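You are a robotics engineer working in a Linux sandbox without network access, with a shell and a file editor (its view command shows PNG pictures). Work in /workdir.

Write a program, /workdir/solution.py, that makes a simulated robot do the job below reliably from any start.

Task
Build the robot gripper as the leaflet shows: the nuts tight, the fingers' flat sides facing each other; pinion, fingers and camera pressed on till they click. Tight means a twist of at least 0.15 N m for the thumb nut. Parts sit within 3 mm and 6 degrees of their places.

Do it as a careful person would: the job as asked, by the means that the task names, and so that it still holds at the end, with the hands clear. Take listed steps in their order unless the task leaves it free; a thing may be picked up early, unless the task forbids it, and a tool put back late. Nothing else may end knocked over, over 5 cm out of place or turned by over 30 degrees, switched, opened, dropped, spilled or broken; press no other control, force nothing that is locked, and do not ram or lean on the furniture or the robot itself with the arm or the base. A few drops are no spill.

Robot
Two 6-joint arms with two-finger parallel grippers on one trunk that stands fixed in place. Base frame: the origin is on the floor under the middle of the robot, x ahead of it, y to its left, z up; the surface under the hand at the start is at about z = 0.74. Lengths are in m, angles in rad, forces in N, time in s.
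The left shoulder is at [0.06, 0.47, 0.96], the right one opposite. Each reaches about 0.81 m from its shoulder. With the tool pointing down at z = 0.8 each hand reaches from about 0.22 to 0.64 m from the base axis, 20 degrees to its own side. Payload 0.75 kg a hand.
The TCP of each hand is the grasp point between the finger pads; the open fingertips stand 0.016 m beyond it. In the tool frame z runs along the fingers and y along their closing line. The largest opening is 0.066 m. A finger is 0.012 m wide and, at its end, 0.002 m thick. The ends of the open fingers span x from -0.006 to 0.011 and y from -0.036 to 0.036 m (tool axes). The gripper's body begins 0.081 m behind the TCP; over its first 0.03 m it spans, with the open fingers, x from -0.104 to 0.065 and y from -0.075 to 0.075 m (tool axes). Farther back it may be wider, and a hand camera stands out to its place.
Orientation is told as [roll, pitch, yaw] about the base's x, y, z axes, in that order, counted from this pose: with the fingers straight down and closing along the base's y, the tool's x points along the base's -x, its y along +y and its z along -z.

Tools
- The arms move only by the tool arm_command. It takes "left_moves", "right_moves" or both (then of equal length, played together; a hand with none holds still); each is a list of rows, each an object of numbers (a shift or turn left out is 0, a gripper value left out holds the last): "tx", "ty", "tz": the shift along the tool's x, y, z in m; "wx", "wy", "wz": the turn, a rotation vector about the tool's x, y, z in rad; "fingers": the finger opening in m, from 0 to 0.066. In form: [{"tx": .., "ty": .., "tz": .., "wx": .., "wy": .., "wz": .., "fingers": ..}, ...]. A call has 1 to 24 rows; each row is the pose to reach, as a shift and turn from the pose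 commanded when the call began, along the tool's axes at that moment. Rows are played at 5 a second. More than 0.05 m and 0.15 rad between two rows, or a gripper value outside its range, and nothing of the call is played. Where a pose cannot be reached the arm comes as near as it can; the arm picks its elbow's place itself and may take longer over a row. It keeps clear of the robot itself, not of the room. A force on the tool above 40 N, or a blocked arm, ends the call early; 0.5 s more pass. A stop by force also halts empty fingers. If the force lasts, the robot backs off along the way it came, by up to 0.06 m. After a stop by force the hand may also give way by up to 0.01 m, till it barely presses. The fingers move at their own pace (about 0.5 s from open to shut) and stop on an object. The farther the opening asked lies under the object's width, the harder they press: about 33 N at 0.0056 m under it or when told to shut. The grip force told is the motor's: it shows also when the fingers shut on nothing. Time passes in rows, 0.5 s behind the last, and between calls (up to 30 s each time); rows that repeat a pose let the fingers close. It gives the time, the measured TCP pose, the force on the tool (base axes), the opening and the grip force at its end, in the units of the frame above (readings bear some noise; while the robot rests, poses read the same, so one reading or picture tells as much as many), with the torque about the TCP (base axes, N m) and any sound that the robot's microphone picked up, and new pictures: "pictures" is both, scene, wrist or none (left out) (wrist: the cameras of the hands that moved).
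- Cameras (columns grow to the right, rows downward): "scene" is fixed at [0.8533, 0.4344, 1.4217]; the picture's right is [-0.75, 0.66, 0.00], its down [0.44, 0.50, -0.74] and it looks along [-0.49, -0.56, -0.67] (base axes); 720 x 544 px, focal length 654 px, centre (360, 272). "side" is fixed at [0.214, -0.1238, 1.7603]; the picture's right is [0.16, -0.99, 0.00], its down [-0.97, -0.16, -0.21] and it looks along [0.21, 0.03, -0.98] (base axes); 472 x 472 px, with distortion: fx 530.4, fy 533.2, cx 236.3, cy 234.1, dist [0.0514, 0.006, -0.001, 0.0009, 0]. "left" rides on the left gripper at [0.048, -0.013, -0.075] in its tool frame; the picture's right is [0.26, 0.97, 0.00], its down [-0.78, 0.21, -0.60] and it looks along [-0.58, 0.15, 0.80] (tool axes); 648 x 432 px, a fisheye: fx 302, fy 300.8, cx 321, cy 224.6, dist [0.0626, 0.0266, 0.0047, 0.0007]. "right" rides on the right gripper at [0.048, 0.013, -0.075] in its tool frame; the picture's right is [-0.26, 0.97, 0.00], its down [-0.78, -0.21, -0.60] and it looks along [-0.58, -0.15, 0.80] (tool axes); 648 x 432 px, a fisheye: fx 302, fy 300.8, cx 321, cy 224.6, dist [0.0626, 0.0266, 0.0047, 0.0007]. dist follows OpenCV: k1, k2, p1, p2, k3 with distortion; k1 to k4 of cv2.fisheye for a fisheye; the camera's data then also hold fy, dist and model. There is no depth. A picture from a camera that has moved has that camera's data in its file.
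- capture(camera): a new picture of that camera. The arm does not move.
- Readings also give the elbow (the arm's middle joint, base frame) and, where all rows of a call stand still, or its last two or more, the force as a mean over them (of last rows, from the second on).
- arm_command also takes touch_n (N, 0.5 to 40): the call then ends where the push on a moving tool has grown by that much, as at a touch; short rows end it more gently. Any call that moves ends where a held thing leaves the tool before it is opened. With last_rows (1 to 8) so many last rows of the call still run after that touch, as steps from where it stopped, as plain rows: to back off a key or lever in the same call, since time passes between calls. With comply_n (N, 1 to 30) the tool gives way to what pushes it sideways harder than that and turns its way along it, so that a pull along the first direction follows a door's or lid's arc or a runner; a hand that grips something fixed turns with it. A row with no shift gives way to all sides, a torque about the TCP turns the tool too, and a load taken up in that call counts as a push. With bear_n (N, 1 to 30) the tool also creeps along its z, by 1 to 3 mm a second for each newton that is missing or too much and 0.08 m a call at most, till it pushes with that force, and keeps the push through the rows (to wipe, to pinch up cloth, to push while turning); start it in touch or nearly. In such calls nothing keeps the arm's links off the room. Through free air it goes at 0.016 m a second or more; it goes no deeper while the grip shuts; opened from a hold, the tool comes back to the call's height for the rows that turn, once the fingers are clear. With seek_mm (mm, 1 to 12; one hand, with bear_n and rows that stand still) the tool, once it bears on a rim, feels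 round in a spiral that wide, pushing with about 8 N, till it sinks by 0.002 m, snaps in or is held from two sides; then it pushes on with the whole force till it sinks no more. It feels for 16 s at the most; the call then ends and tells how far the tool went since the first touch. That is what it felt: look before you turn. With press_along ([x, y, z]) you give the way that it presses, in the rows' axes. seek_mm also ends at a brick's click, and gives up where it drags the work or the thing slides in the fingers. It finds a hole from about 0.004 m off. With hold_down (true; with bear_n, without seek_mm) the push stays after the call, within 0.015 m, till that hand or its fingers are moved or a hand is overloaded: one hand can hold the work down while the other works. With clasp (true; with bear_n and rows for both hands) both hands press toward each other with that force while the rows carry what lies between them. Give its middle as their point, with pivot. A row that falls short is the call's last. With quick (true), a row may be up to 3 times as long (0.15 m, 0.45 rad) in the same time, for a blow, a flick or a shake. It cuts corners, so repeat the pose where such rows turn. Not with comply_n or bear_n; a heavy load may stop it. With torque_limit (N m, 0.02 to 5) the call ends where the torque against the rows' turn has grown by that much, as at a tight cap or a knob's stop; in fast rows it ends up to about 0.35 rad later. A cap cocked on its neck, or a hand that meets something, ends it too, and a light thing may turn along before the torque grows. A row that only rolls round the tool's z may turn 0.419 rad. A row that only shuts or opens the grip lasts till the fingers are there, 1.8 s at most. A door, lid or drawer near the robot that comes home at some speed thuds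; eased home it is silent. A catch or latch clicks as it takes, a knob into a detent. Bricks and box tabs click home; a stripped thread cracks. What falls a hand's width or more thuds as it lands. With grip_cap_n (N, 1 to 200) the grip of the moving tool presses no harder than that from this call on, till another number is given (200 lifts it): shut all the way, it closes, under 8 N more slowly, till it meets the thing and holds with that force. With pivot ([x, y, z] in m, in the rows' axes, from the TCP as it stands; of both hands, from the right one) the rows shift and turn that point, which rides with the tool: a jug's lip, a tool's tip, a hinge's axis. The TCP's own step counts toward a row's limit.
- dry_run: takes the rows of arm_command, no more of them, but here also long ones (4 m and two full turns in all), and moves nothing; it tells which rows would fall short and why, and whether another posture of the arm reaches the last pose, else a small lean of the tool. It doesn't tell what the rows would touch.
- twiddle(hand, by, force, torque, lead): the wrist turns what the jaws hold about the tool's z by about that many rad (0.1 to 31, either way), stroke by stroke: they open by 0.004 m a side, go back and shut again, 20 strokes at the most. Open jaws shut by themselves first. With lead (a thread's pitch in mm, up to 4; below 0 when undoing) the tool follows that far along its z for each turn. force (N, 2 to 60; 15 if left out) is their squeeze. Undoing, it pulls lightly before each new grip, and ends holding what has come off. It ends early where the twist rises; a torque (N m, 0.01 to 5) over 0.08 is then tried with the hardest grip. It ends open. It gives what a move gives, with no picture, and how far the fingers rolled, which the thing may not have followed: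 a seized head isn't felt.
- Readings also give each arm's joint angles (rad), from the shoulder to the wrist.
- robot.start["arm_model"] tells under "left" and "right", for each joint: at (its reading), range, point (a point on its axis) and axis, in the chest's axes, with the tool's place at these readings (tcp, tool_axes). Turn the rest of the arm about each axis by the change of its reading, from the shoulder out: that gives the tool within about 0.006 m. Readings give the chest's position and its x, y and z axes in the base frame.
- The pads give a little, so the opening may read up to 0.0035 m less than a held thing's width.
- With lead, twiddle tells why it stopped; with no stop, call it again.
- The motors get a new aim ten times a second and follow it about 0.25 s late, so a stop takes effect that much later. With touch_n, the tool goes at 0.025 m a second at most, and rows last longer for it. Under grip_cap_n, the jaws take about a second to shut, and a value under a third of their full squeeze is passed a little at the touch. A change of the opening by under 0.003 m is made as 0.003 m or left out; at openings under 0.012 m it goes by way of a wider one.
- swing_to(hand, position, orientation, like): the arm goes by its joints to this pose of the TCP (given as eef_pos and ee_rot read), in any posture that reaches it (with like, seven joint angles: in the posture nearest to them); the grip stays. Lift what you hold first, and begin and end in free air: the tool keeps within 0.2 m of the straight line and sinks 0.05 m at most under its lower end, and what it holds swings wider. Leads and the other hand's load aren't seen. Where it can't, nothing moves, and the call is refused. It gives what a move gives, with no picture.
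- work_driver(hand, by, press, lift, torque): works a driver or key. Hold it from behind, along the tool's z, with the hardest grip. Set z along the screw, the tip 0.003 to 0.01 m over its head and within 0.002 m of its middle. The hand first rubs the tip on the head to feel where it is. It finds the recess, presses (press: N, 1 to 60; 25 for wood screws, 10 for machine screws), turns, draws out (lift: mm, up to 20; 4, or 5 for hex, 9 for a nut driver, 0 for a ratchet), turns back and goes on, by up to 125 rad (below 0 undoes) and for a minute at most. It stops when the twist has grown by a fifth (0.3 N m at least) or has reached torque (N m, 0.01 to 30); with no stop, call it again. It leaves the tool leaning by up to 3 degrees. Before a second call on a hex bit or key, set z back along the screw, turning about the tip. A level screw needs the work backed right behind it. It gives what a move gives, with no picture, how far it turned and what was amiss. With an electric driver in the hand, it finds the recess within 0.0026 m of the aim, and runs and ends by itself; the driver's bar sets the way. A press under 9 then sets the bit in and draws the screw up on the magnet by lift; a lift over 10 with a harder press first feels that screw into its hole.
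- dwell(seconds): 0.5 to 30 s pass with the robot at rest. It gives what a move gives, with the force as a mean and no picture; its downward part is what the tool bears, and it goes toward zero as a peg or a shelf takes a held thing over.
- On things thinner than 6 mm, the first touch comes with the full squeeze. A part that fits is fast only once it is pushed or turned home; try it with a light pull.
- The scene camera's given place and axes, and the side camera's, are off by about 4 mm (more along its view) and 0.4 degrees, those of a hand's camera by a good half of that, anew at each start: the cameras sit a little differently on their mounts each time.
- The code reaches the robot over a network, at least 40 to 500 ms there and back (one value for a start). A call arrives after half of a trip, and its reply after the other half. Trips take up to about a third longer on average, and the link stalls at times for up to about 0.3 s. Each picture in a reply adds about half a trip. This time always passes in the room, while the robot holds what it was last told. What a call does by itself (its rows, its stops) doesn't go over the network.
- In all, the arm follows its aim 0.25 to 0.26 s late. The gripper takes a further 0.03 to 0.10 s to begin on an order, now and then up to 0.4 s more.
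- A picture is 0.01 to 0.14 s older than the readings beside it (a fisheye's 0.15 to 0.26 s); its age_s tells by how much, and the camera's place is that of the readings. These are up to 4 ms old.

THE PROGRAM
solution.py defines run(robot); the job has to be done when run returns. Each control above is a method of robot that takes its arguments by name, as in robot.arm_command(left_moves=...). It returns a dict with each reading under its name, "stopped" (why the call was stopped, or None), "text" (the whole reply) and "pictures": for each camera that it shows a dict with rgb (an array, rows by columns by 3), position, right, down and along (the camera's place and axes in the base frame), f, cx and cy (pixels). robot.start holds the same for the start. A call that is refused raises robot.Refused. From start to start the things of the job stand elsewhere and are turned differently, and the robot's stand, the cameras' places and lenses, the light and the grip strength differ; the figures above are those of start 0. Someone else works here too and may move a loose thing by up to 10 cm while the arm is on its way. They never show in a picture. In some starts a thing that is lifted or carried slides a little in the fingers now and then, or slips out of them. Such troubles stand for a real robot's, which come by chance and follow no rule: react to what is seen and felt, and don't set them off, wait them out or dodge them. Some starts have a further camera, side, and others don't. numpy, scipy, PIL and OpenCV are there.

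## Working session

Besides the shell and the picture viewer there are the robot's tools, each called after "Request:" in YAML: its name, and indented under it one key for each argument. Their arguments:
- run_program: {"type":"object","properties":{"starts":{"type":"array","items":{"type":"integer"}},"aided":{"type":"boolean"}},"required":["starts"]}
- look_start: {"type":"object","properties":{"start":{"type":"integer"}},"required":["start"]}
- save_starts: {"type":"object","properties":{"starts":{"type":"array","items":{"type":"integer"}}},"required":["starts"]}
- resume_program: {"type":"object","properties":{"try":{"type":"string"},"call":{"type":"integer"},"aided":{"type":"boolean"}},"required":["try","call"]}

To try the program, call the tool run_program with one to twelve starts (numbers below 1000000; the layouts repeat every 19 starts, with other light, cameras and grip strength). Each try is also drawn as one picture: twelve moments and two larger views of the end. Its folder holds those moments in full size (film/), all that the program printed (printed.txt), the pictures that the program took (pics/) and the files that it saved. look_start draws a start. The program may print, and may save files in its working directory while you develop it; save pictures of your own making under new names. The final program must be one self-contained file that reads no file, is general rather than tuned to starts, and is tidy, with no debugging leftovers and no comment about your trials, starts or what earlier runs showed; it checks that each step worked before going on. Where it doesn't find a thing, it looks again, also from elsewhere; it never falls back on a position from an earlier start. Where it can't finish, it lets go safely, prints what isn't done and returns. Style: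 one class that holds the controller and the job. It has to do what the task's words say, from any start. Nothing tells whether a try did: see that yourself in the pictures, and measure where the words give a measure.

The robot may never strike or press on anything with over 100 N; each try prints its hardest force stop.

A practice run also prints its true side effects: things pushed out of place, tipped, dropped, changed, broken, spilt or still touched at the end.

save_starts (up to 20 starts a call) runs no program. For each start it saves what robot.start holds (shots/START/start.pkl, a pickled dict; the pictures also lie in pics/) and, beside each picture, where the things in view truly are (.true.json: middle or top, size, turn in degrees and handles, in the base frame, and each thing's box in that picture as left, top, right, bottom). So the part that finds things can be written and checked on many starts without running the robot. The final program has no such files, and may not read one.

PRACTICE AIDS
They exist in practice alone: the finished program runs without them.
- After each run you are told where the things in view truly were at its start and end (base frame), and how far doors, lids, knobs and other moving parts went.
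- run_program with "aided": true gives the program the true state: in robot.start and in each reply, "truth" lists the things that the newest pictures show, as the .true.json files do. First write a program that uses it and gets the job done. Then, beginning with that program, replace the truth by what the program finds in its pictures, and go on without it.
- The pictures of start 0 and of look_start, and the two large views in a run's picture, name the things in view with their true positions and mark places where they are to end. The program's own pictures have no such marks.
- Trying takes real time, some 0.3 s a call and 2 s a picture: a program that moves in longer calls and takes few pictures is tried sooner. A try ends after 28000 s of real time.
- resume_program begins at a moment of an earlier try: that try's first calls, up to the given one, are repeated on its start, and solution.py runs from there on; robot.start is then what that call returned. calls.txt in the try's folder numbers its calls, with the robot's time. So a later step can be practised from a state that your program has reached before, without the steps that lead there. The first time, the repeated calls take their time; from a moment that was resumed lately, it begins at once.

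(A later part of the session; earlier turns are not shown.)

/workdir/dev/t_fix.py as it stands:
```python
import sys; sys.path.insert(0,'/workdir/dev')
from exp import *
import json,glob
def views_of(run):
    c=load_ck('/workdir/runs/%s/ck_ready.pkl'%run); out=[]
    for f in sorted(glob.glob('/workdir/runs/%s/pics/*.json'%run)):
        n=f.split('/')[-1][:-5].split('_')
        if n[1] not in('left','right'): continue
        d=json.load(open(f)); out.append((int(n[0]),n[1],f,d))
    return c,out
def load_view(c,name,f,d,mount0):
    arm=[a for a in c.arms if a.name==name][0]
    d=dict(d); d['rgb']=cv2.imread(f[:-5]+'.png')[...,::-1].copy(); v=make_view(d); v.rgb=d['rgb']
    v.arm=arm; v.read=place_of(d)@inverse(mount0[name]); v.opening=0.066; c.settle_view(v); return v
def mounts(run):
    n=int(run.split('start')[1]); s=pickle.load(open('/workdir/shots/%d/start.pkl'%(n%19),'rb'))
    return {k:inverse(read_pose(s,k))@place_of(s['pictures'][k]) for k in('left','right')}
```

```bash
cd /workdir; cat src/i_fit.py
```

```text
from h_hand import *


class Fitter(Handler):

    # ------------------------------------------------------------ watching the work

    def on_slider(self, slider):
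        """The fitted parts that ride on one of the racks, or for 0 those that are fixed on the base."""
        return [step.part for step in self.steps if step.part and step.slider == slider]

    def assembly(self, *without):
        """The base and the fitted parts, with their poses in the base's axes."""
        return [(self.base_shape, np.eye(4))] + [(step.part.kind.shape, step.part.place) for step in self.steps
                                                 if step.part and not any(step.part is part for part in without)]

    def held(self, view, base):
        """What the hand of a view holds, with its pose in the base's axes."""
        load = view.arm.load
        return [(load.kind.shape, inverse(base) @ view.tool @ load.hold)] if load else []

    def set_place(self, part, offset):
        part.place = shift(offset) @ part.goal
        part.pose = self.base @ part.place

    def sight_assembly(self, view, guess):
        """The pose of the base by a picture of it and of the parts that are fixed on it; the guess if too little shows."""
        sliding = self.on_slider(-1) + self.on_slider(1)
        others = [(shape, guess @ N) for shape, N in self.held(view, guess) + [(part.kind.shape, part.place) for part in sliding]]
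        bodies, sights = self.assembly(*sliding), [(view, view.camera)]
        found = fit(bodies, guess, sights, np.repeat([0.002, 0.01], 3), (5, 4, 3, 2, 1.5, 1, 1), None, others)
        if found.support < 0.45 and found.count > 50:
            for start in [self.base] + [shift(0.003 * way) @ guess for way in (X, -X, Y, -Y, UP)]:
                other = fit(bodies, start, sights, np.repeat([0.003, 0.03], 3), (7, 5, 3, 2, 1.5, 1, 1), None, others)
                found = max(found, other, key=lambda item: item.support)
        self.note('assembly', view, found, guess)
        return found.pose if found.support > 0.3 and found.count > 50 else guess

    def slid_by(self, slider):
        """How far along the track a rack is known to be from its place."""
        return sum((part.place - part.goal)[1, 3] for part in self.on_slider(slider)[:1])

    def sight_slider(self, view, base, slider):
        """The displacement of a rack, with what is on it, from its place; None if the picture does not show it."""
        group, camera, ys = self.on_slider(slider), inverse(base) @ view.camera, slider * np.arange(-13, 11) * MM
        bodies, others = [(part.kind.shape, part.goal) for part in group], self.assembly(*group) + self.held(view, base)
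        patch = make_patch(view, camera, move(group[0].goal, group[0].kind.shape.middle), 0.048, 100)
        counts, sums = colour_fills(patch, [[(shape, shift(Y * y) @ N) for shape, N in bodies] for y in ys], others)
        best = np.argmax(sums - 1.5 * np.abs(ys - self.slid_by(slider)) / MM)
        found = fit(bodies, shift(Y * ys[best]), [(view, camera)], (0.0004, 0.0015, 0.0004, 0.004, 0.008, 0.01),
                    (3, 2, 1.5, 1, 1), None, others)
        self.note('slider', view, base, slider, found, bodies, ys[best], counts[best], sums[best])
        if sums[best] < 30 + 0.25 * counts[best]:
            return None
        for part in group:
            self.set_place(part, Y * (move(found.pose, PEG * (1, slider, 1))[1] - PEG[1] * slider))
        return found.pose

    def sight_part(self, view, base, part):
        """By a picture: whether a fitted part is there at all, and whether it sits where it should."""
        shape, camera, others = part.kind.shape, inverse(base) @ view.camera, self.assembly(part)
        found = fit([(shape, np.eye(4))], part.place, [(view, camera)], np.repeat([0.002, 0.03], 3), (5, 4, 3, 2, 1.5, 1, 1),
                    None, others)
        patch = make_patch(view, camera, move(found.pose, shape.middle), 1.1 * shape.radius, 64)
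        (count,), (total,) = colour_fills(patch, [[(shape, found.pose)]], others)
        off = np.linalg.norm(move(found.pose, shape.middle) - move(part.place, shape.middle))
        there = found.support + 0.4 * total / (count + 30) > 0.5 and found.count > 30
        self.note('placed', view, part, found, base, total / (count + 30))
        return there, there and off < 3 * MM and unlike(part.kind, found.pose, part.place) < 0.1 + 0.1 * part.kind.round

    def check_part(self, part, views, strictly=True):
        """Tell by these views, and if they leave doubt by further ones, whether a fitted part is on its place."""
        for k in range(3):
            if k == len(views):
                views.append(self.close_view(part, views))
            base = self.sight_assembly(views[k], self.base)
            for slider in filter(self.on_slider, (-1, 1)):
                self.sight_slider(views[k], base, slider)
            if self.sight_part(views[k], base, part)[strictly]:
                return True
        return False

    def confirm(self, step, views):
        """Count a fitted part as loose again if it is not seen on its place."""
        part = step.part
        if not self.check_part(part, views, not part.kind.clicks and step.name != 'nut' and step.doubts < 2):
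            part.step, step.part, step.done = None, None, False
            step.doubts += 1
            raise Trouble(f'the {step.name} is not on its place')

    def observe(self, arm, job):
        """From the last picture: how far the held part is from its goal, in the base's axes."""
        view = self.hand_view(arm)
        self.check_hold(arm, view)
        job.base = self.sight_assembly(view, job.base)
        if job.step.slider and self.on_slider(job.step.slider):
            seen, mouth = self.sight_slider(view, job.base, job.step.slider), job.place[:3, 3] + UP * job.step.depth
            way = Y * self.slid_by(job.step.slider) if seen is None else move(seen, mouth) - mouth
            job.goal = shift(way * (1, 1, 0)) @ job.place
        return self.misplacement(arm, job)

    def misplacement(self, arm, job):
        at = inverse(job.base) @ arm.tool @ arm.load.hold
        return np.r_[at[:3, 3] - job.goal[:3, 3], turn_vector(at[:3, :3] @ job.goal[:3, :3].T)]

    # ------------------------------------------------------------ fitting a part

    def joints_for(self, arm, job, offset):
        """The joint angles that put the held part at an offset from its goal, by what was learnt so far."""
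        M = shift(offset) @ job.goal
        return backward(arm.shoulder, self.base @ nudged(M, job.bias, M[:3, 3]) @ inverse(arm.load.hold))

    def push(self, arm, force):
        """The lead of the joints that makes the hand press its part down with a force."""
        return -force * jacobian(arm.shoulder, arm.q, (arm.tool @ arm.load.hold)[:3, 3])[2] / STIFFNESS

    def land(self, arm, job, aside, high, low, in_air=False):
        """Hop to one height over the goal and come down to another, each joint always from the same side; learn from it."""
        top, end = (self.joints_for(arm, job, np.r_[aside, height]) for height in (high, low))
        (sag, friction), level = leads(arm, end), np.array([1, 0, 0, 1, 0, 1])
        drag = friction * np.where(level, 1, np.sign(end - top))
        rise = backward(arm.shoulder, shift((0, 0, max(0, high - self.misplacement(arm, job)[2]))) @ arm.tool)
        aims = [rise + sag - drag * (1 - level)] * 2 + [top + sag - drag * (1 + level)]
        n = int((high - low) / 0.002) + 1
        aims += [top + (end - top) * k / n + sag + drag * (1 - 3 * level * max(0, 1 - k / 3)) for k in range(1, n + 1)]
        meant, hold = shift(np.r_[aside, low]) @ job.goal, arm.load.hold
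        self.drive(arm, aims + aims[-1:], pictures='wrist')
        off = self.observe(arm, job)
        at = inverse(job.base) @ arm.tool @ hold
        error = np.r_[(at - meant)[:3, 3] * (1, 1, in_air), turn_vector(at[:3, :3] @ meant[:3, :3].T)]
        limit = np.repeat([0.008, 0.06], 3)
        job.bias = np.clip(job.bias - error * max(0.35, 0.8 / (1 + job.landings / 2)), -limit, limit)
        job.landings += 1
        self.note('try', job, off, arm, aside)
        return off

    def approach(self, arm, job):
        """Bring the held part just over its goal; gives how far it is from that goal."""
        depth, at_goal = job.step.depth, self.base @ job.goal @ inverse(arm.load.hold)
        self.travel(arm, shift((0, 0, depth + 0.018)) @ at_goal, rest=1, pictures='wrist')
        self.observe(arm, job)
        if not np.isfinite(strain(arm, self.joints_for(arm, job, UP * depth))):
            raise Trouble(f'the {job.step.name} cannot reach its place as it is held')
        return self.land(arm, job, (0, 0), depth + 0.015, depth + 0.007, True)

    def likely_spots(self, misses):
        """Where to try next, beside where the goal is seen: the likeliest spot that the misses so far leave."""
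        steps = np.linspace(-2.5, 2.5, 21) * MM
        grid = np.stack(np.meshgrid(steps, steps), -1)
        chance = np.exp(-0.5 * (grid ** 2).sum(-1) / (0.7 * MM) ** 2)
        for miss in misses:
            chance *= 1 - 0.7 * np.exp(-0.5 * ((grid - miss) ** 2).sum(-1) / (0.45 * MM) ** 2)
        return grid.reshape(-1, 2)[cv2.GaussianBlur(chance, (0, 0), 2).argmax()]

    def engage(self, arm, job):
        """Set the part down on its place again and again till it goes in, and let it sink; gives the height left."""
        depth = job.step.depth
        while job.landings < 20 and (job.landings < 4 or self.has_room(arm, job)):
            off = self.land(arm, job, self.likely_spots(job.misses), depth + 0.007, depth - 0.006)
            left, aside = off[2], np.hypot(*off[:2])
            if self.has_clicked(job):
                return 0
            job.misses.append(off[:2])
            if left < depth - 0.0022 and aside < job.kind.play:
                left = self.sink(arm, job, left)
                if left < off[2] - 0.003 or left < job.kind.drop + 0.003 or self.has_clicked(job):
                    return left
            if job.kind.snug and left < depth - 0.0012 and aside < 1.5 * MM:
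                return left
        raise Trouble(f'the {job.step.name} does not go on')

    def has_room(self, arm, job):
        """Whether the fingers, as they now hold the part, can follow it all the way to its place."""
        tool = self.base @ shift(UP * job.kind.drop) @ job.goal @ inverse(arm.load.hold)
        return self.clearance(arm, tool, arm.load.width, self.obstacles(), False) > -1.5 * MM

    def has_clicked(self, job):
        return job.kind.clicks and 'snap' in self.sounds

    def sink(self, arm, job, height):
        """Lower a part that has gone in till it meets something; gives the height left."""
        start, whole = arm.tool, height - job.kind.drop + (0 if job.kind.drop else 0.003)
        stages = max(1, int(np.ceil(whole / 0.007)))
        for k in range(stages):
            a, b = (shift(-UP * max(whole, 0) * i / stages) @ start for i in (k, k + 1))
            self.follow(arm, self.straight(arm, a, b, 0.002), rest=1)
            if arm.tool[2, 3] - b[2, 3] > 0.0045:
                break
        self.note('sink', job, arm, height - start[2, 3] + arm.tool[2, 3])
        return height - start[2, 3] + arm.tool[2, 3]

    def press(self, arm, job, left):
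        """Press the part home, harder stage by stage till it clicks if it is one that does; tells whether it is home."""
        start, lead = arm.tool, self.lag(arm) - leads(arm, arm.q)[0]
        for force in job.kind.forces:
            if self.has_clicked(job) or arm.force[2] > 32 or (start - arm.tool)[2, 3] > max(left, 0) + 0.004:
                break
            q = backward(arm.shoulder, shift(UP * (arm.tool - start)[2, 3]) @ start)
            before, lead = lead, self.push(arm, force)
            stopped = self.send(arm, [q + leads(arm, q)[0] + before + (lead - before) * share for share in (0.4, 0.7, 1, 1)])
            self.note('press', job, arm, force, (arm.tool - start)[2, 3])
            if stopped or force > 20 and left - (start - arm.tool)[2, 3] > job.step.depth - 0.003 > 0.005:
                break
        self.relax(arm, pictures='wrist')
        if job.kind.clicks:
            return self.has_clicked(job)
        off = self.observe(arm, job)
        self.note('home', job, off, arm)
        return -0.004 < off[2] < job.kind.drop + 0.0035 and np.hypot(*off[:2]) < job.kind.play

    def fit_part(self, step):
        arm, goal = self.fetch(step)
        arm.load.job = Rec(step=step, kind=arm.load.kind, base=self.base, place=goal, goal=goal, bias=np.r_[UP * 0.0015, 0, 0, 0],
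                           landings=0, misses=[], caught=False)
        self.note('fetched', step, arm, arm.load.job)
        self.finish_part(arm, arm.load.job)

    def finish_part(self, arm, job):
        self.sounds = ''
        if job.step.name == 'nut':
            return self.start_nut(arm, job)
        self.approach(arm, job)
        if not any(self.press(arm, job, self.engage(arm, job)) for _ in range(5 if job.kind.snug else 3)):
            raise Trouble(f'the {job.step.name} does not go home')
        self.leave(arm, job)
        self.glide(arm, self.raised(arm, arm.tool, 0.02), fingers=WIDEST, rest=1, pictures='wrist')
        self.confirm(job.step, [self.hand_view(arm)])

    def leave(self, arm, job):
        """Let go of a part that is on its place."""
        part, step = arm.load.part, job.step
        gap = next((gap for gap in (0.005, 0.003) if self.clearance(
            arm, arm.tool, min(WIDEST, arm.load.width + 2 * gap), self.obstacles(), False) > MM), 0.002)
        offset = Y * self.slid_by(step.slider) + UP * NUT_RUN * (step.name == 'nut')
        part.step, step.part, part.goal = step, part, job.place
        try:
            self.let_go(arm, gap)
        finally:
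            self.set_place(part, offset)

    # ------------------------------------------------------------ the racks' places along the track

    def straddle(self, point, opening):
        """The arm, and its tool's pose, whose fingers stand best to both sides of a point along the track."""
        options, things = [], self.obstacles()
        for arm, yaw, tilt in itertools.product(self.arms, (0, np.pi), (0, 0.15, -0.15, 0.3, -0.3, 0.45, -0.45, 0.6, -0.6)):
            R = rot_z(yaw) @ DOWN @ rot_y(tilt)
            tool = self.base @ pose(R, point - R @ PADS)
            cost = strain(arm, backward(arm.shoulder, np.array([tool, shift(UP * 0.05) @ tool]))).max() + 2 * tilt ** 2
            options.append((cost + 0.1 * arm.parked, arm, tool))
        for cost, arm, tool in sorted(options, key=lambda option: option[0]):
            if np.isfinite(cost) and self.clearance(arm, tool, opening, things) > 0.5 * MM:
                return arm, tool
        raise Trouble('no hand has room to shift the rack')

    def align_slider(self, slider, play):
        """Bring a rack back to its place along the track, between the closing fingers of an empty hand."""
        width = 0.018 if len(self.on_slider(slider)) > 1 else 0.0096
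        for _ in range(6):
            y = self.slid_by(slider)
            if abs(y) < play:
                return
            left = y - np.clip(y, -0.007, 0.007)
            target, opening = PEG * (1, slider, 1) + Y * left, width + 2 * (abs(y - left) + 0.004)
            arm, tool = self.straddle(target, opening)
            view = self.look_from(arm, tool @ shift((0, 0, -0.025)), fingers=opening)
            base = self.sight_assembly(view, self.base)
            self.sight_slider(view, base, slider)
            if abs(self.slid_by(slider) - y) > 0.0015 or abs(self.slid_by(slider)) < play:
                continue
            if not self.come_down(arm, shift(move(base, target) - move(self.base, target)) @ tool):
                raise Trouble('the hand met something beside the rack')
            for _ in range(3):
                base = self.sight_assembly(self.look_again(arm), base)
                aside = (move(inverse(base) @ arm.tool, PADS) - target)[1]
                if abs(aside) < 0.6 * MM:
                    break
                self.glide(arm, shift(-aside * base[:3, 1]) @ arm.tool, rest=1)
            self.work_fingers(arm, width)
            self.note('nudge', arm, y, aside)
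            self.work_fingers(arm, opening)
            for part in self.on_slider(slider):
                self.set_place(part, Y * left)
            self.glide(arm, arm.tool @ shift((0, 0, -0.025)), rest=1, pictures='wrist')
            view = self.hand_view(arm)
            self.sight_slider(view, self.sight_assembly(view, base), slider)
        if abs(self.slid_by(slider)) > play + MM:
            raise Trouble('a rack does not stay on its place')
```

```bash
cd /workdir; cat src/f_find.py; cat dev/off.py; cat /tmp/t3.py; cat tmp/stub.py
```

```text
from e_core import *


class Finder(Core):

    # ------------------------------------------------------------ finding the loose parts

    def known_things(self, without=None):
        return self.obstacles(without) + [(self.fixtures.flat, self.base)]

    def blots(self, view, colour, masks):
        """Blots of a colour that are not on these things: a point behind each one's middle, its radius and its area."""
        mask = likeness(view.image[::2, ::2] * view.gain, colour) > 0.2
        cells = np.argwhere(mask)
        eye, ways = view.camera[:3, 3], rays(view.lens, cells[:, ::-1] * 2.0) @ view.camera[:3, :3].T
        lengths = (self.base[2, 3] - eye[2]) / np.minimum(ways[:, 2], -0.05)
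        ground = eye + ways * lengths[:, None]
        local = move(inverse(self.base), ground)
        keep = (lengths < 0.45) & ((local[:, :2] > WORK_LOW) & (local[:, :2] < WORK_HIGH)).all(1) & (before_leaflet(local) > -0.01)
        keep &= in_picture(view, move(inverse(view.camera), ground))[1]
        for shape, M in [(shape, view.camera @ N) for shape, N, _ in view.covers] + masks:
            back = inverse(M)
            keep[keep] = ~blocked(shape, move(back, eye), move(back, ground[keep]), -1.5 * MM)
        mask[tuple(cells[~keep].T)] = False
        count, labels = cv2.connectedComponents(cv2.morphologyEx(mask.astype(np.uint8), cv2.MORPH_OPEN, np.ones((2, 2))))
        found = []
        for label in range(1, count):
            own = labels[tuple(cells.T)] == label
            if own.any():
                way, length = unit(ways[own].max(0) + ways[own].min(0)), lengths[own].mean()
                found.append(Rec(view=view, point=eye + way * length, area=own.sum() * (2 * length / view.lens.f[0]) ** 2,
                                 radius=np.linalg.norm(ways[own] - way, axis=1).max() * length, cost=length / -way[2]))
        return found

    def ground_under(self, kind, points):
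        """Under each of some points, the height of what a loose part could rest on."""
        floor, eye = self.floor_under(points), points.mean(0) + 5 * UP
        if kind.name == 'keeper':
            floor = floor + RAIL_TOP * (np.abs(move(inverse(self.base), points) - self.fixtures.rails.middle)[:, :2] < 0.044).all(1)
        fixed = [(shape, self.base) for shape in (self.base_red, self.fixtures.rails, self.fixtures.socket)]
        fixed += [(part.kind.shape, part.pose) for part in self.parts if part.step]
        share = entries(fixed, eye, np.c_[points[:, :2], floor] - eye).min(0)
        return eye[2] + (floor - eye[2]) * np.minimum(share, 1)

    def on_ray(self, kind, turns, eye, point):
        """For each of some rotations, the pose of a part that rests on the ground with its middle on a ray."""
        shape, way, poses = kind.shape, (point - eye) / (point - eye)[2], []
        levels = self.base[2, 3] + np.arange(0.1, -0.012, -0.002)
        ground = self.ground_under(kind, eye + way * (levels - eye[2])[:, None])
        for R in turns:
            height = (R @ shape.middle)[2] - (shape.corners @ R[2]).min()
            floor = ground[np.argmax(np.r_[(levels - height)[:-1] <= ground[:-1], True])]
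            poses.append(laid(shape, R, (eye + way * (floor + height - eye[2]))[:2], floor))
        return poses

    def lies_level(self, kind, M):
        """Whether nothing under a part is higher than the ground round its centre, so that it cannot be leaning."""
        around = np.array([X, -X, Y, -Y]) * 0.004
        rim = self.ground_under(kind, (move(M, kind.shape.points[::4])[:, None] + around).reshape(-1, 3))
        return self.ground_under(kind, move(M, kind.centre) + 1.5 * around).min() > rim.max() - 2 * MM

    def masks_for(self, kind, M, others):
        """Of some things, those to be left out of a part's picture; if it lies high up, only those of its colour."""
        low = move(M, kind.shape.corners)[:, 2].min() < self.base[2, 3] + 0.004
        return [(shape, N) for shape, N in others if low or kind.colour in shape.colours]

    def rate(self, view, kind, found, others):
        """How surely a fit shows the part: by the blot that it fills and by the edges that it explains."""
        seen = contrast(view, view.camera, kind.shape, found.pose, kind.colour, self.masks_for(kind, found.pose, others))
        edges = 0.4 + (found.support - 0.4) * found.count / kind.edge_count
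        likely = 0.03 * ((kind.alike[:, :3, 2] @ found.pose[2, :3]).max() > 0.95) - 0.04 * (not at_rest(kind, found.pose))
        return (0.3 * seen.inside - 0.3 * seen.outside + 0.6 * edges) * min(1, 0.3 + seen.seen) + likely

    def identify(self, view, kind, point, slack, ups, others, most=6):
        """The poses, best first, in which a part may lie near a point with one of these directions up."""
        shape, eye, size = kind.shape, view.camera[:3, 3], 40 if kind.shape.radius < 0.03 else 56
        poses = self.on_ray(kind, postures(kind, ups, 12 * int(1.5 + shape.radius / 0.018)), eye, point)
        half = 1.25 * shape.radius
        patch = make_patch(view, view.camera, move(poses[0], shape.middle), half + slack, int(size * (1 + slack / half)),
                           self.masks_for(kind, poses[0], others))
        matches, tried = match_outlines(patch, kind.colour, shape, poses, size), []
        upright = [match for match in matches if match[1][2, 2] > 0.95]
        reverse = [match for match in upright if match[1][:2, 0] @ upright[0][1][:2, 0] < -0.5]
        for _, M, way in upright[:1] + reverse[:1] + matches:
            rivals = [other for other, _ in tried if np.abs(other[2, :3] - M[2, :3]).max() < 0.01]
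            if len(tried) < most and len(rivals) < 2 and all(unlike(kind, M, other) > 0.5 for other, _ in tried):
                tried.append((M, way))
        found = []
        for M, way in tried:
            M, = self.on_ray(kind, [M[:3, :3]], eye, move(M, shape.middle) + way)
            level = ups is kind.rests and self.lies_level(kind, M)
            found.append(self.refit(view, kind, M, LEVEL_SPREAD if level else LEANING_SPREAD, others))
        return sorted(found, key=lambda item: -item.score)

    def refit(self, view, kind, M, spread, others):
        wide = 3.0 + 0.002 * view.lens.f[0] / np.linalg.norm(M[:3, 3] - view.camera[:3, 3])
        found = fit([(kind.shape, np.eye(4))], M, [(view, view.camera)], spread, (wide, 4, 3, 3, 2, 1.5, 1, 1), kind.colour, others)
        return Rec(kind=kind, pose=found.pose, score=self.rate(view, kind, found, others), support=found.support,
                   eye=view.camera[:3, 3], step=None, failures=0, shunned=[], handy=False)

    def take_stock(self, views):
        """Add the loose parts that these views show and that are not known yet: first beside known things, then on them."""
        for on_things, kind in itertools.product((False, True), sorted(self.kit.values(), key=lambda kind: -kind.shape.radius)):
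            if not self.lacking(kind):
                continue
            sides = np.sort(kind.shape.high - kind.shape.low)
            usual, doubtful = 0.8 * sides[2] * np.mean(sides[:2]), []
            masks = [(shape, M) for shape, M in self.known_things() if not on_things or kind.colour in shape.colours]
            blots = [blot for view in views for blot in self.blots(view, kind.colour, masks) if 0.2 < blot.area / usual < 4]
            for blot in sorted(blots, key=lambda blot: blot.cost + 0.2 * abs(np.log(blot.area / usual)))[:8 + 4 * kind.count]:
                known = self.known_things()
                explained = any(blocked(shape, move(inverse(M), blot.view.camera[:3, 3]), move(inverse(M), blot.point[None]))[0]
                                for shape, M in known if shape is kind.shape)
                if self.lacking(kind) and not explained:
                    slack = max(0.008, blot.radius - 0.5 * kind.shape.radius)
                    part = self.identify(blot.view, kind, blot.point, slack, kind.rests, known, 4)[0]
                    self.note('blot', blot, part)
                    if part.score > 0.82:
                        self.admit(part)
                    elif part.score > (0.3 if on_things else 0.5):
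                        doubtful.append(part)
            for part in sorted(doubtful, key=lambda part: self.doubt(part) - part.score):
                if on_things or not self.doubt(part):
                    self.admit(part)

    def doubt(self, part):
        """How often a close look found no such part at this place."""
        middle = move(part.pose, part.kind.shape.middle)
        return sum(kind is part.kind and np.linalg.norm(middle - point) < 0.02 for kind, point in self.decoys)

    def lacking(self, kind):
        return kind.count - sum(part.kind is kind for part in self.parts)

    def admit(self, part):
        """Take a part on the list, unless all of its kind are there or something else fills its place."""
        shape, middle = part.kind.shape, move(part.pose, part.kind.shape.middle)
        if self.lacking(part.kind) and before_leaflet(move(inverse(self.base), middle)) > -0.005 and all(
                distance_between(shape, part.pose, other, M) > -4 * MM and np.linalg.norm(middle - move(M, other.middle)) > 0.012
                for other, M in self.obstacles() if other is not self.fixtures.rails and other is not self.fixtures.pegs):
            self.parts.append(part)

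    def survey_poses(self, low, high):
        """Few tool poses, each with its arm, from which the hand cameras see all of a rectangle on the table."""
        xs, ys = (np.linspace(a + 0.02, b - 0.02, int((b - a) / 0.025)) for a, b in zip(low, high))
        cells = np.stack([*np.meshgrid(xs, ys), np.zeros((len(ys), len(xs)))], -1).reshape(-1, 3)
        cells = move(self.base, cells[before_leaflet(cells) > 0.01])
        round_ = np.array([(0.025, 0, 0), (-0.025, 0, 0), (0, 0.025, 0), (0, -0.025, 0), (0, 0, 0.03)])
        options = []
        for arm in self.arms:
            for target in cells[self.rng.permutation(len(cells))[:40]]:
                for cost, tool in self.viewpoints(arm, target, 0.26, (-0.3, 0, 1), (-0.35, 0, 0.35))[:24:4]:
                    if cost < 1 and tool[1, 3] * arm.side > -0.12 and self.clearance(arm, tool, WIDEST, []) > 0.019:
                        seen = Rec(image=np.empty((*arm.picture_size, 0)), lens=arm.lens)
                        points = move(inverse(tool @ arm.mount), cells[:, None] + round_)
                        free = in_picture(seen, points)[1].all(1)
                        ways = cells - (tool @ arm.mount)[:3, 3]
                        free &= (np.linalg.norm(ways, axis=1) < 0.36) & (unit(ways)[:, 2] < -0.65)
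                        for N in jaw_poses(WIDEST):
                            back = inverse(N) @ arm.mount
                            free[free] = ~blocked(JAW, back[:3, 3], move(back, points[free].reshape(-1, 3))).reshape(-1, 5).any(1)
                        options.append((free, cost, arm, tool))
        unseen, chosen = np.ones(len(cells), bool), []
        while options and len(chosen) < 12:
            free, _, arm, tool = max(options, key=lambda o: (o[0] & unseen).sum() * (1 - 0.3 * o[1]))
            if (free & unseen).sum() < 3:
                break
            unseen &= ~free
            chosen.append((arm, tool))
        return sorted(chosen, key=lambda item: (item[0].parked, item[0].side, -abs(item[1][1, 3])))

    def survey(self):
        """Look over the whole work area and find the loose parts anew."""
        views = [self.look_from(arm, tool, fingers=WIDEST) for arm, tool in self.survey_poses(WORK_LOW, WORK_HIGH)]
        self.parts = [part for part in self.parts if part.step]
        self.note('survey', views)
        self.take_stock(views)

    def close_view(self, part, earlier):
        """Look at a part from near by, if possible from another side than in some earlier views."""
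        shape, choices = part.kind.shape, []
        target = move(part.pose, shape.middle)
        things = [(other, inverse(N)) for other, N in self.obstacles(part)
                  if other is not self.fixtures.rails and depth_in(other, move(inverse(N), target)) < -0.006]
        for arm, distance in itertools.product(self.arms, (0.15, 0.18, 0.22)):
            for cost, M in self.viewpoints(arm, target, distance + 0.6 * shape.radius, (-0.42, 0, 1), (0, 0.25, 0.5))[:40]:
                way = unit(target - (M @ arm.mount)[:3, 3])
                novelty = min([np.linalg.norm(way - unit(target - view.camera[:3, 3])) for view in earlier], default=0)
                choices.append((cost + 5 * distance + 0.3 * arm.parked + 2 * (way[2] + 0.8) ** 2 - 2 * min(novelty, 0.8), arm, M))
        for _, arm, M in sorted(choices, key=lambda choice: choice[0]):
            eye = (M @ arm.mount)[:3, 3]
            if self.is_roomy(arm, M) and not any(blocked(other, move(back, eye), move(back, target[None]), -0.005)[0]
                                                 for other, back in things):
                return self.look_from(arm, M, fingers=WIDEST)
        raise Trouble(f'there is no view of the {part.kind.name}')

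    def inspect(self, part):
        """Make sure of a loose part's pose by close views; tells whether the part is there."""
        kind, views, guesses, others = part.kind, [], [], self.obstacles(part)
        for _ in range(3):
            view, point = self.close_view(part, views), move(part.pose, kind.shape.middle)
            found = self.identify(view, kind, point, 0.01 + 0.3 * kind.shape.radius, kind.rests, others)
            if 0.3 < found[0].score < 0.85:
                point = move(found[0].pose, kind.shape.middle)
                found += self.identify(view, kind, point, 0.3 * kind.shape.radius, kind.leans, others)
                found.append(self.refit(view, kind, part.pose, LEANING_SPREAD, others))
                found.sort(key=lambda guess: -guess.score)
            if found[0].score < 0.4 and not views:
                return False
            spread = (0.004, 0.004, 0.004, 0.06, 0.06, 0.06)
            guesses = [seen + [self.refit(view, kind, seen[0].pose, spread, others)] for seen in guesses[:3]]
            guesses += [[guess] + [self.refit(old, kind, guess.pose, spread, others) for old in views] for guess in found[:3]]
            views.append(view)
            guesses.sort(key=lambda seen: -sum(guess.score for guess in seen))
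            scores = [np.mean([guess.score for guess in seen]) for seen in guesses]
            part.pose, part.score = self.merged(guesses[0]), scores[0]
            rival = max([score for score, seen in zip(scores, guesses) if unlike(kind, seen[0].pose, part.pose) > 0.5], default=0)
            self.note('inspect', view, part, rival)
            plain = part.pose[2, 2] > 0.95 and part.score > 0.82 and at_rest(kind, part.pose) and self.lies_level(kind, part.pose)
            if (plain or len(views) > 1) and part.score > 0.7 and part.score > rival + 0.04:
                break
        if part.score > 0.55 and kind.name == 'pad':
            self.find_open_end(part, views)
        return part.score > 0.55

    def find_open_end(self, pad, views):
        """Turn a pad's pose end for end if its hole, a dark patch in one end face, is at the other end."""
        shape, evidence = pad.kind.shape, 0
        inner, rim = (np.stack([*np.meshgrid(np.linspace(-x, x, 7), ys), np.zeros((2, 7))], -1) * MM
                      for x, ys in ((4, (-0.8, 0.8)), (7, (-4.2, 4.2))))
        for k in range(6):
            if k >= len(views):
                if abs(evidence) > 0.4:
                    break
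                views.append(self.close_view(pad, views))
            view = views[k]
            M = inverse(view.camera) @ self.refit(view, pad.kind, pad.pose, np.repeat([0.003, 0.05], 3), self.obstacles(pad)).pose
            facing = unit(inverse(M)[:3, 3] - shape.middle)[2]
            end = UP * (shape.high if facing > 0 else shape.low)
            a, b = (sample(view.image, project(view.lens, move(M, points + end))).mean() + 4 for points in (inner, rim))
            evidence += np.clip(np.log(a / b) / 0.09 + 1, -1.5, 1) * np.sign(facing) * max(0, abs(facing) - 0.15)
        self.note('open end', pad, evidence, len(views))
        if evidence < 0:
            pad.pose = pad.pose @ pad.kind.looks_alike[-1]

    def merged(self, seen):
        """One pose from several sightings, each of them sure across its line of sight and less so along it."""
        kind, best = seen[0].kind, max(seen, key=lambda guess: guess.score)
        R, total, pull = best.pose[:3, :3], np.zeros((3, 3)), np.zeros(3)
        for guess in seen:
            middle = move(guess.pose, kind.shape.middle)
            way = unit(middle - guess.eye)
            weight = (np.eye(3) - 0.92 * np.outer(way, way)) * np.exp(10 * (guess.score - best.score))
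            total, pull = total + weight, pull + weight @ middle
        up = R @ kind.ups[np.argmax(kind.ups @ R[2])]
        if up[2] > 0.998 and not kind.round:
            R = turn_onto(up, UP) @ R
        M = pose(R, np.linalg.solve(total, pull) - R @ kind.shape.middle)
        gap = move(M, kind.shape.corners)[:, 2].min() - self.ground_under(kind, move(M, [kind.centre]))[0]
        way = unit(move(M, kind.shape.middle) - best.eye)
        return shift(-way * gap / way[2]) @ M if abs(gap) < 0.004 and self.lies_level(kind, M) else M
"""offline calibration of a run without checkpoints, from its pictures"""
import sys; sys.path.insert(0,'/workdir/dev')
from t_fix import *
class Off(Top):
    def note(s,*a): pass
    def pic(s,n):
        f=glob.glob('/workdir/runs/%s/pics/%03d_*.json'%(s.run_,n))[0]; name=f[:-5].split('_')[-1]; d=json.load(open(f)); d['rgb']=cv2.imread(f[:-5]+'.png')[...,::-1].copy()
        arm=[a for a in s.arms if a.name==name][0]; read=place_of(d)@inverse(s.told[name])
        s.reply=dict(s.reply); s.reply[name+'_eef_pos']=read[:3,3]; s.reply[name+'_ee_rot']=Rotation.from_matrix(read[:3,:3]@DOWN.T).as_euler('xyz'); s.reply['pictures']={name:d}
        s.take_readings(s.reply); return arm
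    def view(s,n,opening=0.066):
        arm=s.pic(n); arm.opening=opening; v=s.hand_view(arm); v.rgb=s.reply['pictures'][arm.name]['rgb']; return v
    def look_from(s,arm,tool,**k):
        v=s.view(s.queue.pop(0)); assert v.arm is arm; return v
    def base_candidates(s): yield s.spot
def offline(run,spot):
    f='/workdir/tmp/off_%s.pkl'%run; n=int(run.split('start')[1])
    R=Rec(start=pickle.load(open('/workdir/shots/%d/start.pkl'%n,'rb'))); c=Off(R); c.run_=run; c.told={a.name:a.mount for a in c.arms}
    c.numbers=sorted(int(os.path.basename(f).split('_')[0]) for f in glob.glob('/workdir/runs/%s/pics/*.json'%run) if '000_' not in f and ('left' in f or 'right' in f))
    c.queue=list(c.numbers); c.spot=np.array(spot)
    if os.path.exists(f): c.arms,c.base,c.queue=pickle.load(open(f,'rb'))
    else: c.calibrate(); pickle.dump((c.arms,c.base,c.queue),open(f,'wb'))
    return c
def build_to(c,k):
    for st in c.steps[:k]:
        p=Rec(kind=c.kit[st.name],goal=st.place,step=st,failures=0,shunned=[],handy=True); st.part=p; st.done=True; c.parts.append(p); c.set_place(p,np.zeros(3))
import sys; sys.path.insert(0,'/workdir/dev')
from off import *
from t_far import report
c=offline('038_start48',(0.514,0.05,0.75)); print(pr(c.base),[a.zero for a in c.arms],c.queue[:14])
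views=[c.view(n) for n in c.queue if n<=51]; c.take_stock(views); print(len(c.parts))
p=min([p for p in c.parts if p.kind.name=='nut'],key=lambda p:abs(p.pose[1,3]-0.012)+abs(p.pose[0,3]-0.618))
print(r1(p.pose[:3,3]),p.pose[2,2],c.gets_hemmed_in(p,c.last_step_for(p)))
c.close_view=lambda part,views: c.view(52)
print(c.inspect(p),r1(p.pose[:3,3]),p.pose[2,2],p.score)
report(c,p,SLANTS[:1]); report(c,p,SLANTS)
P=c.plan(p,c.last_step_for(p),False); print(P)
pickle.dump([(q.kind.name,q.pose) for q in c.parts],open('/workdir/tmp/parts48.pkl','wb'))
import sys; sys.path.insert(0,'/workdir/dev')
from exp import *
def run(robot):
    c=Dev(Proxy(robot)); guarded(c,c.run)
```

```bash
cd /workdir; cat dev/t_far.py; cat dev/t_plan2.py; cat dev/exp.py | head -150
```

```text
import sys; sys.path.insert(0,'/workdir/dev')
from t_plan2 import *
def far(c,name): return max([p for p in c.parts if p.kind.name==name and not p.step],key=lambda p:p.pose[0,3])
def report(c,p,slants=(0,0.2,-0.2,0.35,-0.35,0.5,-0.5)):
    things=c.obstacles(p); least,sl=c.first_grips(p,things,list(slants)); G=grips_of(p.kind)
    print(p.kind.name,r1(move(inverse(c.base)@p.pose,p.kind.shape.middle)),'feasible',np.isfinite(least).sum())
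    for i in np.argsort(least,axis=None)[:6]:
        k,g=np.unravel_index(i,least.shape)
        if not np.isfinite(least[k,g]): break
        grip=nudged(G.poses[g],np.r_[0,0,0,p.pose[2,:3]*sl[k,g]],move(G.poses[g],PADS)); T=p.pose@grip
        print('  ',c.arms[k].name,'cost %.2f+%.2f slant %.2f w %.0f tilt %.0f'%(least[k,g],G.costs[g],sl[k,g],G.widths[g]*1e3,np.degrees(np.arccos(-T[2,2]))),backward(c.arms[k].shoulder,T).round(2),'clear %.1f'%(1e3*c.clearance(None,T,G.widths[g]+0.008+SLANT_WIDTH*abs(sl[k,g]),things,False)),'tip z %.1f'%(1e3*(move(T,JAW.corners)[:,2].min()-c.base[2,3])))
if __name__=='__main__':
    c,n=fresh('035_start17','done0'); p=far(c,'pad'); print((inverse(c.base)@p.pose).round(3)); report(c,p)
    c,n=fresh('035_start17','done12'); p=far(c,'pad'); report(c,p)
    c,n=fresh('035_start13','done0'); p=far(c,'nut'); print(p.pose[2,2]); report(c,p)
    p.pose=p.pose@pose(rot_x(np.pi),(0,0,0.016)) if p.pose[2,2]>0 else p.pose; report(c,p)
    c,n=fresh('035_start13','done9'); p=far(c,'nut'); print(p.pose[2,2]); report(c,p)
import sys; sys.path.insert(0,'/workdir/dev')
from t_fix import *
from multiprocessing import Pool
import io,contextlib,re
class T(Top):
    def note(s,tag,*a):
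        if tag=='plan': s.cost=a
def fresh(run,ck='ready'):
    n=int(run.split('start')[1]); o=load_ck('/workdir/runs/%s/ck_%s.pkl'%(run,ck)); c=T(FakeRobot(n)); c.arms=o.arms; c.base=o.base
    c.parts=o.parts
    for p in c.parts:
        p.kind=c.kit[p.kind.name]
        if p.step: p.step=c.steps[p.step.number]; p.step.part=p; p.step.done=True
    return c,n
def survey_views(c,run):
    log=open('/workdir/runs/%s/log.txt'%run).read(); k=int(re.search(r'survey (\d+)',log).group(1)); nb=len(re.findall(r'\] base ',log.split('ready')[0]))
    _,V=views_of(run); m=mounts(run); V=[v for v in V if v[0]>0][nb:nb+k]; out=[]
    for n,name,f,d in V:
        v=load_view(c,name,f,d,m); c.balance(v,v.arm.gain); out.append(v)
    return out
def fail(): raise Trouble()
def job(run):
    o=io.StringIO()
    with contextlib.redirect_stdout(o):
        c,n=fresh(run); f='/workdir/tmp/stk%d.pkl'%n
        if not os.path.exists(f):
            c.parts=[]; c.take_stock(survey_views(c,run)); print('stock',n,len(c.parts)); compare(c.parts,truth_of(n)); pickle.dump([(p.kind.name,p.pose) for p in c.parts],open(f,'wb'))
        c.parts=[Rec(kind=c.kit[k],pose=M,step=None,shunned=[],failures=0,handy=False) for k,M in pickle.load(open(f,'rb'))]
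        if 'noplan' in sys.argv: return o.getvalue()
        print('start',n,end=': '); t=time.process_time()
        tl=lambda M,P:np.degrees(np.arccos(np.clip(-(M@P.grip)[2,2],-1,1)))
        def d(part,P):
            g=nudged(P.grip,np.r_[0,0,0,part.pose[2,:3]*P.slant],move(P.grip,PADS))
            return '%s%d>%d e%.2f'%(P.arm.name[0]+('~%.2f '%P.slant if P.slant else ''),tl(part.pose,P),tl(P.place,P),backward(P.arm.shoulder,part.pose@g)[2])
        for part in c.parts:
            st=c.last_step_for(part)
            if c.gets_hemmed_in(part,st):
                try: P=c.plan(part,st,False) or fail(); print('EARLY',st.name,(move(inverse(c.base),part.pose[:3,3])*1e3).round()[:2],d(part,P),end='; '); part.pose=P.rest
                except Trouble: print('EARLYFAIL',st.name,end='; ')
        for st in c.steps:
            part=next((p for p in c.parts if p.kind.name==st.name and not p.step),None)
            if part is None: continue
            out=''; t1=time.process_time()
            for i in range(5):
                try: P=c.plan(part,st) or fail()
                except Trouble as e: out+='FAIL %s'%(move(inverse(c.base),part.pose[:3,3])*1e3).round()[:2]; part.pose=c.base@st.place; break
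                out+=d(part,P)+(', ' if not P.final else ' c%.1f'%c.cost[0]); big=max(tl(part.pose,P),tl(P.place,P))>40; part.pose=P.rest
                if P.final: break
            part.step=st; st.part=part
            if 'FAIL' in out or i>1 or big or time.process_time()-t1>15: print('%s[%s]'%(st.name,out),end=' ')
        print('%.0fs'%(time.process_time()-t))
    return o.getvalue()
if __name__=='__main__':
    sel=[a for a in sys.argv[1:] if a.isdigit()]
    rs=[r.split('/')[-1] for r in sorted(glob.glob('/workdir/runs/035_*')) if not sel or r.split('start')[1] in sel]
    for x in Pool(2).imap(job,rs): print(x,end='',flush=True)
import sys; sys.path.insert(0,'/workdir/dev')
from dbg import *
import dbg,traceback,resource
cv2.setNumThreads(1)
Top=[v for v in vars(dbg._top).values() if isinstance(v,type) and issubclass(v,Core)]; Top=max(Top,key=lambda c:len(c.__mro__))
class Proxy:
    def __init__(s,r,n=0): s.r,s.n,s.start,s.Refused=r,n,r.start,r.Refused
    def __getattr__(s,k):
        f=getattr(s.r,k)
        def g(*a,**kw):
            s.n+=1
            try: r=f(*a,**kw)
            except s.Refused as e: open('calls.log','a').write('%d %s REFUSED %s\n'%(s.n,k,e)); raise
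            if 'text' in r:
                t=[l for l in r['text'].split('\n') if l and not l.startswith(('left_','right_','chest','time_s','right joints allow','left joints allow'))]
                open('calls.log','a').write('%d %.1f %s %s\n'%(s.n,r.get('time_s',0),k,t or ''))
            return r
        return g
def r1(x,k=1e3): return (np.asarray(x)*k).round(1)
class Dev(Top):
    pic=0; hp=0
    def hand_view(s,arm,picture=None):
        v=Top.hand_view(s,arm,picture); v.rgb=np.asarray(s.reply['pictures'][arm.name]['rgb']); return v
    def shot(s,tag,view,groups,camera=None,**k):
        s.pic+=1
        try: cv2.imwrite('%03d_%s.jpg'%(s.pic,tag),overlay(view,groups,camera,**k)[...,::-1],[1,88])
        except Exception as e: s.say('no shot',e)
        return '#%d'%s.pic
    def say(s,*a):
        t=' '.join(str(x) for x in ('[%d %.0f]'%(s.robot.n,s.reply['time_s']),*a)); open('log.txt','a').write(t+'\n')
    def heard(s):
        return sorted(set(l[:70] for l in s.reply['text'].split('\n') if l and not l.startswith(('left_','right_','chest','time','stops so far','right joints allow','left joints allow','Pictures','pictures')))) or ''
    def rel(s,p): return (move(inverse(s.base)@p.pose,p.kind.shape.middle)*1e3).round()
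    def asm(s,b): return [(sh,b@N) for sh,N in s.assembly()]
    def lg(s,arm): return ((s.lag(arm)-leads(arm,arm.q)[0])*1e3).round().astype(int)
    def note(s,tag,*a):
        if tag=='inspect': v,p,r=a; s.say(tag,p.kind.name,'%.2f rival %.2f tilt %.0f'%(p.score,r,np.degrees(np.arccos(np.clip(p.pose[2,2],-1,1)))),s.rel(p),s.shot(tag,v,[[(p.kind.shape,p.pose)]]))
        elif tag=='anchor': s.say(tag,a[0].name,a[0].anchored,s.lg(a[0]))
        elif tag=='base': s.say(tag,'%.2f %d'%(a[1].support,a[1].count))
        elif tag=='geometry': s.geo='rms %.2f'%np.sqrt(np.mean(a[1]**2))
        elif tag=='survey': s.say(tag,len(a[0]))
        elif tag=='ready': s.say(tag,s.geo,pr(s.base).round(1),len(s.parts),[(p.kind.name,round(p.score,2)) for p in s.parts if p.score<0.75]); s.save('ready')
        elif tag=='open end': s.say(tag,'%.2f'%a[1],a[2])
        elif tag=='move': p,P=a; s.say('MOVE',p.kind.name,P.arm.name,'final' if P.final else 'down',[round(np.degrees(np.arccos(min(1,-(M@P.grip)[2,2])))) for M in (p.pose,P.place)],'elbow',[round(backward(P.arm.shoulder,M@P.grip)[2],2) for M in (p.pose,P.place)],'w %.0f'%(P.width*1e3),r1(move(P.grip,PADS)))
        elif tag=='hover': v,f,p=a; s.say(tag,'%.2f'%f.score,pr(inverse(p.pose)@f.pose).round(1),s.shot(tag,v,[[(f.kind.shape,f.pose)]]))
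        elif tag=='down': s.say(tag,pr(inverse(a[1])@a[0].tool).round(1))
        elif tag=='shut': s.say(tag,a[0].name,pr(inverse(a[1])@a[0].tool).round(1),'open %.1f of %.1f'%(a[0].opening*1e3,a[2].width*1e3),s.reply[a[0].name+'_grip_force'])
        elif tag=='hold': v,arm,f=a; c=contrast(v,arm.mount,arm.load.kind.shape,f.pose,arm.load.kind.colour); s.say(' ',tag,'sup %.2f n %d in %.2f'%(f.support,f.count,c.inside),pr(inverse(arm.load.hold)@f.pose).round(1),s.shot(tag,v,[[(arm.load.kind.shape,f.pose)]],arm.mount))
        elif tag=='assembly':
            v,f,g=a; L=v.arm.load; s.last_asm=f.support
            s.say(' ',tag,'sup %.2f n %d'%(f.support,f.count),pr(inverse(s.base)@f.pose).round(1),s.shot(tag,v,[s.asm(f.pose)]+([[(L.kind.shape,v.tool@L.hold)]] if L else [])))
        elif tag=='slider': v,b,k,f,B,y,cn,sm=a; s.say(' ',tag,k,'y %.0f fill %.0f/%d sup %.2f n %d'%(y*1e3,sm,cn,f.support,f.count),r1(move(f.pose,PEG*(1,k,1))-PEG*(1,k,1)),r1(turn_vector(f.pose[:3,:3]),57.3),s.shot(tag,v,[[(sh,b@f.pose@N) for sh,N in B]]))
        elif tag=='try': job,e,arm,aside=a; s.say('TRY',job.step.name,job.landings,r1(e[:2]),'aim',r1(aside),'z %.1f'%((e[2]-job.step.depth)*1e3),r1(e[3:],57.3),'enc %.1f'%(arm.tool[2,3]*1e3),'Fz',arm.force[2],'bias',r1(job.bias[:3]),s.heard())
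        elif tag=='sink': s.say('SINK','left %.1f'%(a[2]*1e3),'F',a[1].force,s.lg(a[1]),s.heard())
        elif tag=='press': s.say('PRESS',a[2],'dz %.1f'%(a[3]*1e3),'F',a[1].force,s.heard())
        elif tag=='home': job,e,arm=a; s.say('HOME',r1(e[:3]),r1(e[3:],57.3),'F',arm.force,'snap' in s.sounds)
        elif tag=='nudge': s.say('NUDGE',a[0].name,r1(a[1]),'ahead',r1(a[2]),'open',r1(a[0].opening),s.heard())
        elif tag=='started': s.say('STARTED',r1(a[1][:3]),a[2],s.heard())
        elif tag=='turned': s.say(' ',tag,(a[1] or '')[:60],'twist %.2f'%a[2],s.lg(a[0]),a[0].force,s.reply[a[0].name+'_wrist_torque'])
        elif tag=='creep': s.say(' ',tag,a[1],'twist %.2f'%a[2],'q5 %.3f'%a[0].q[5],s.lg(a[0]),s.reply[a[0].name+'_wrist_torque'],'%.1f'%(a[0].opening*1e3),s.heard())
        elif tag=='stroke': st,arm,d,n,tight=a; s.say('STROKE',arm.name,'tilt %.0f'%np.degrees(np.arccos(min(1,-arm.tool[2,2]))),d,'of',n-1,'turns %.2f'%(st.turned/6.283),tight,'%.1f'%(arm.opening*1e3))
        elif tag=='placed':
            v,p,f,b,fill=a; s.say('PLACED',p.kind.name,'sup %.2f n %d fill %.2f'%(f.support,f.count,fill),r1(move(f.pose,p.kind.shape.middle)-move(p.place,p.kind.shape.middle)),r1(turn_vector(f.pose[:3,:3]@p.goal[:3,:3].T),57.3),s.shot(tag,v,[[(p.kind.shape,b@f.pose)]]))
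        elif tag=='fetched': s.save('held%d'%s.no(a[0]))
        elif tag=='trouble':
            s.say('TROUBLE',a[0] if isinstance(a[0],Trouble) else 'EXC '+traceback.format_exc()); s.troubles=getattr(s,'troubles',0)+1
            if s.troubles>s.most_troubles: raise SystemExit
        elif tag=='done': s.say('DONE',s.no(a[0]),a[0].name,'cpu %.0f'%time.process_time(),'mem',resource.getrusage(0).ru_maxrss//1024); s.save('done%d'%s.no(a[0])); s.after(s.no(a[0]))
        elif tag=='log': s.say(*a)
    most_troubles=8; last=99
    def after(s,i):
        if i>=s.last: raise SystemExit
    def no(s,st): return [x is st for x in s.steps].index(True)
    def save(s,name):
        r,rep=s.robot,s.reply; s.robot=None; s.reply={k:v for k,v in rep.items() if k!='pictures'}
        G={k:v.grips for k,v in s.kit.items()}
        for k in s.kit.values(): k.grips=None
        pickle.dump((r.n,s.__dict__),open('ck_%s.pkl'%name,'wb')); s.robot,s.reply=r,rep; s.say('ck',name,r.n)
        for k,v in s.kit.items(): v.grips=G[k]
def restore(robot,path,cls=Dev):
    n,d=pickle.load(open(path,'rb')); c=cls.__new__(cls); c.__dict__.update(d); c.robot=Proxy(robot,n)
    for k,v in make_kit().items(): c.kit[k].__dict__.update(v.__dict__)
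    for a,b in zip(c.steps,steps_of_leaflet()): a.depth=b.depth; a.number=b.number; a.__dict__.setdefault('doubts',0); a.__dict__.setdefault('turned',0)
    c.base_shape,c.base_red=base_shape(); c.fixtures=fixture_shapes(); c.trouble=None
    c.troubles=0
    for p in c.parts: p.__dict__.setdefault('handy',False)
    if 'time_s' in robot.start: c.take_readings(robot.start)
    return c
def load_ck(path):
    n,d=pickle.load(open(path,'rb')); c=Dev.__new__(Dev); c.__dict__.update(d); return c
def guarded(c,f):
    try: f()
    except SystemExit: pass
    except Exception: c.say('CRASH',traceback.format_exc()); print('CRASH',traceback.format_exc()[-300:])
    print('done',sum(s.done for s in c.steps),'troubles',getattr(c,'troubles',0),'calls',c.robot.n,'time %.0f'%c.reply['time_s'])

def go_on(c):
    def f():
        for arm in c.arms:
            if arm.load and arm.load.job:
                try: c.finish_part(arm,arm.load.job)
                except Trouble as e: c.note('trouble',e); c.persist(c.recover)
        c.finish(c.build())
    guarded(c,f)
```

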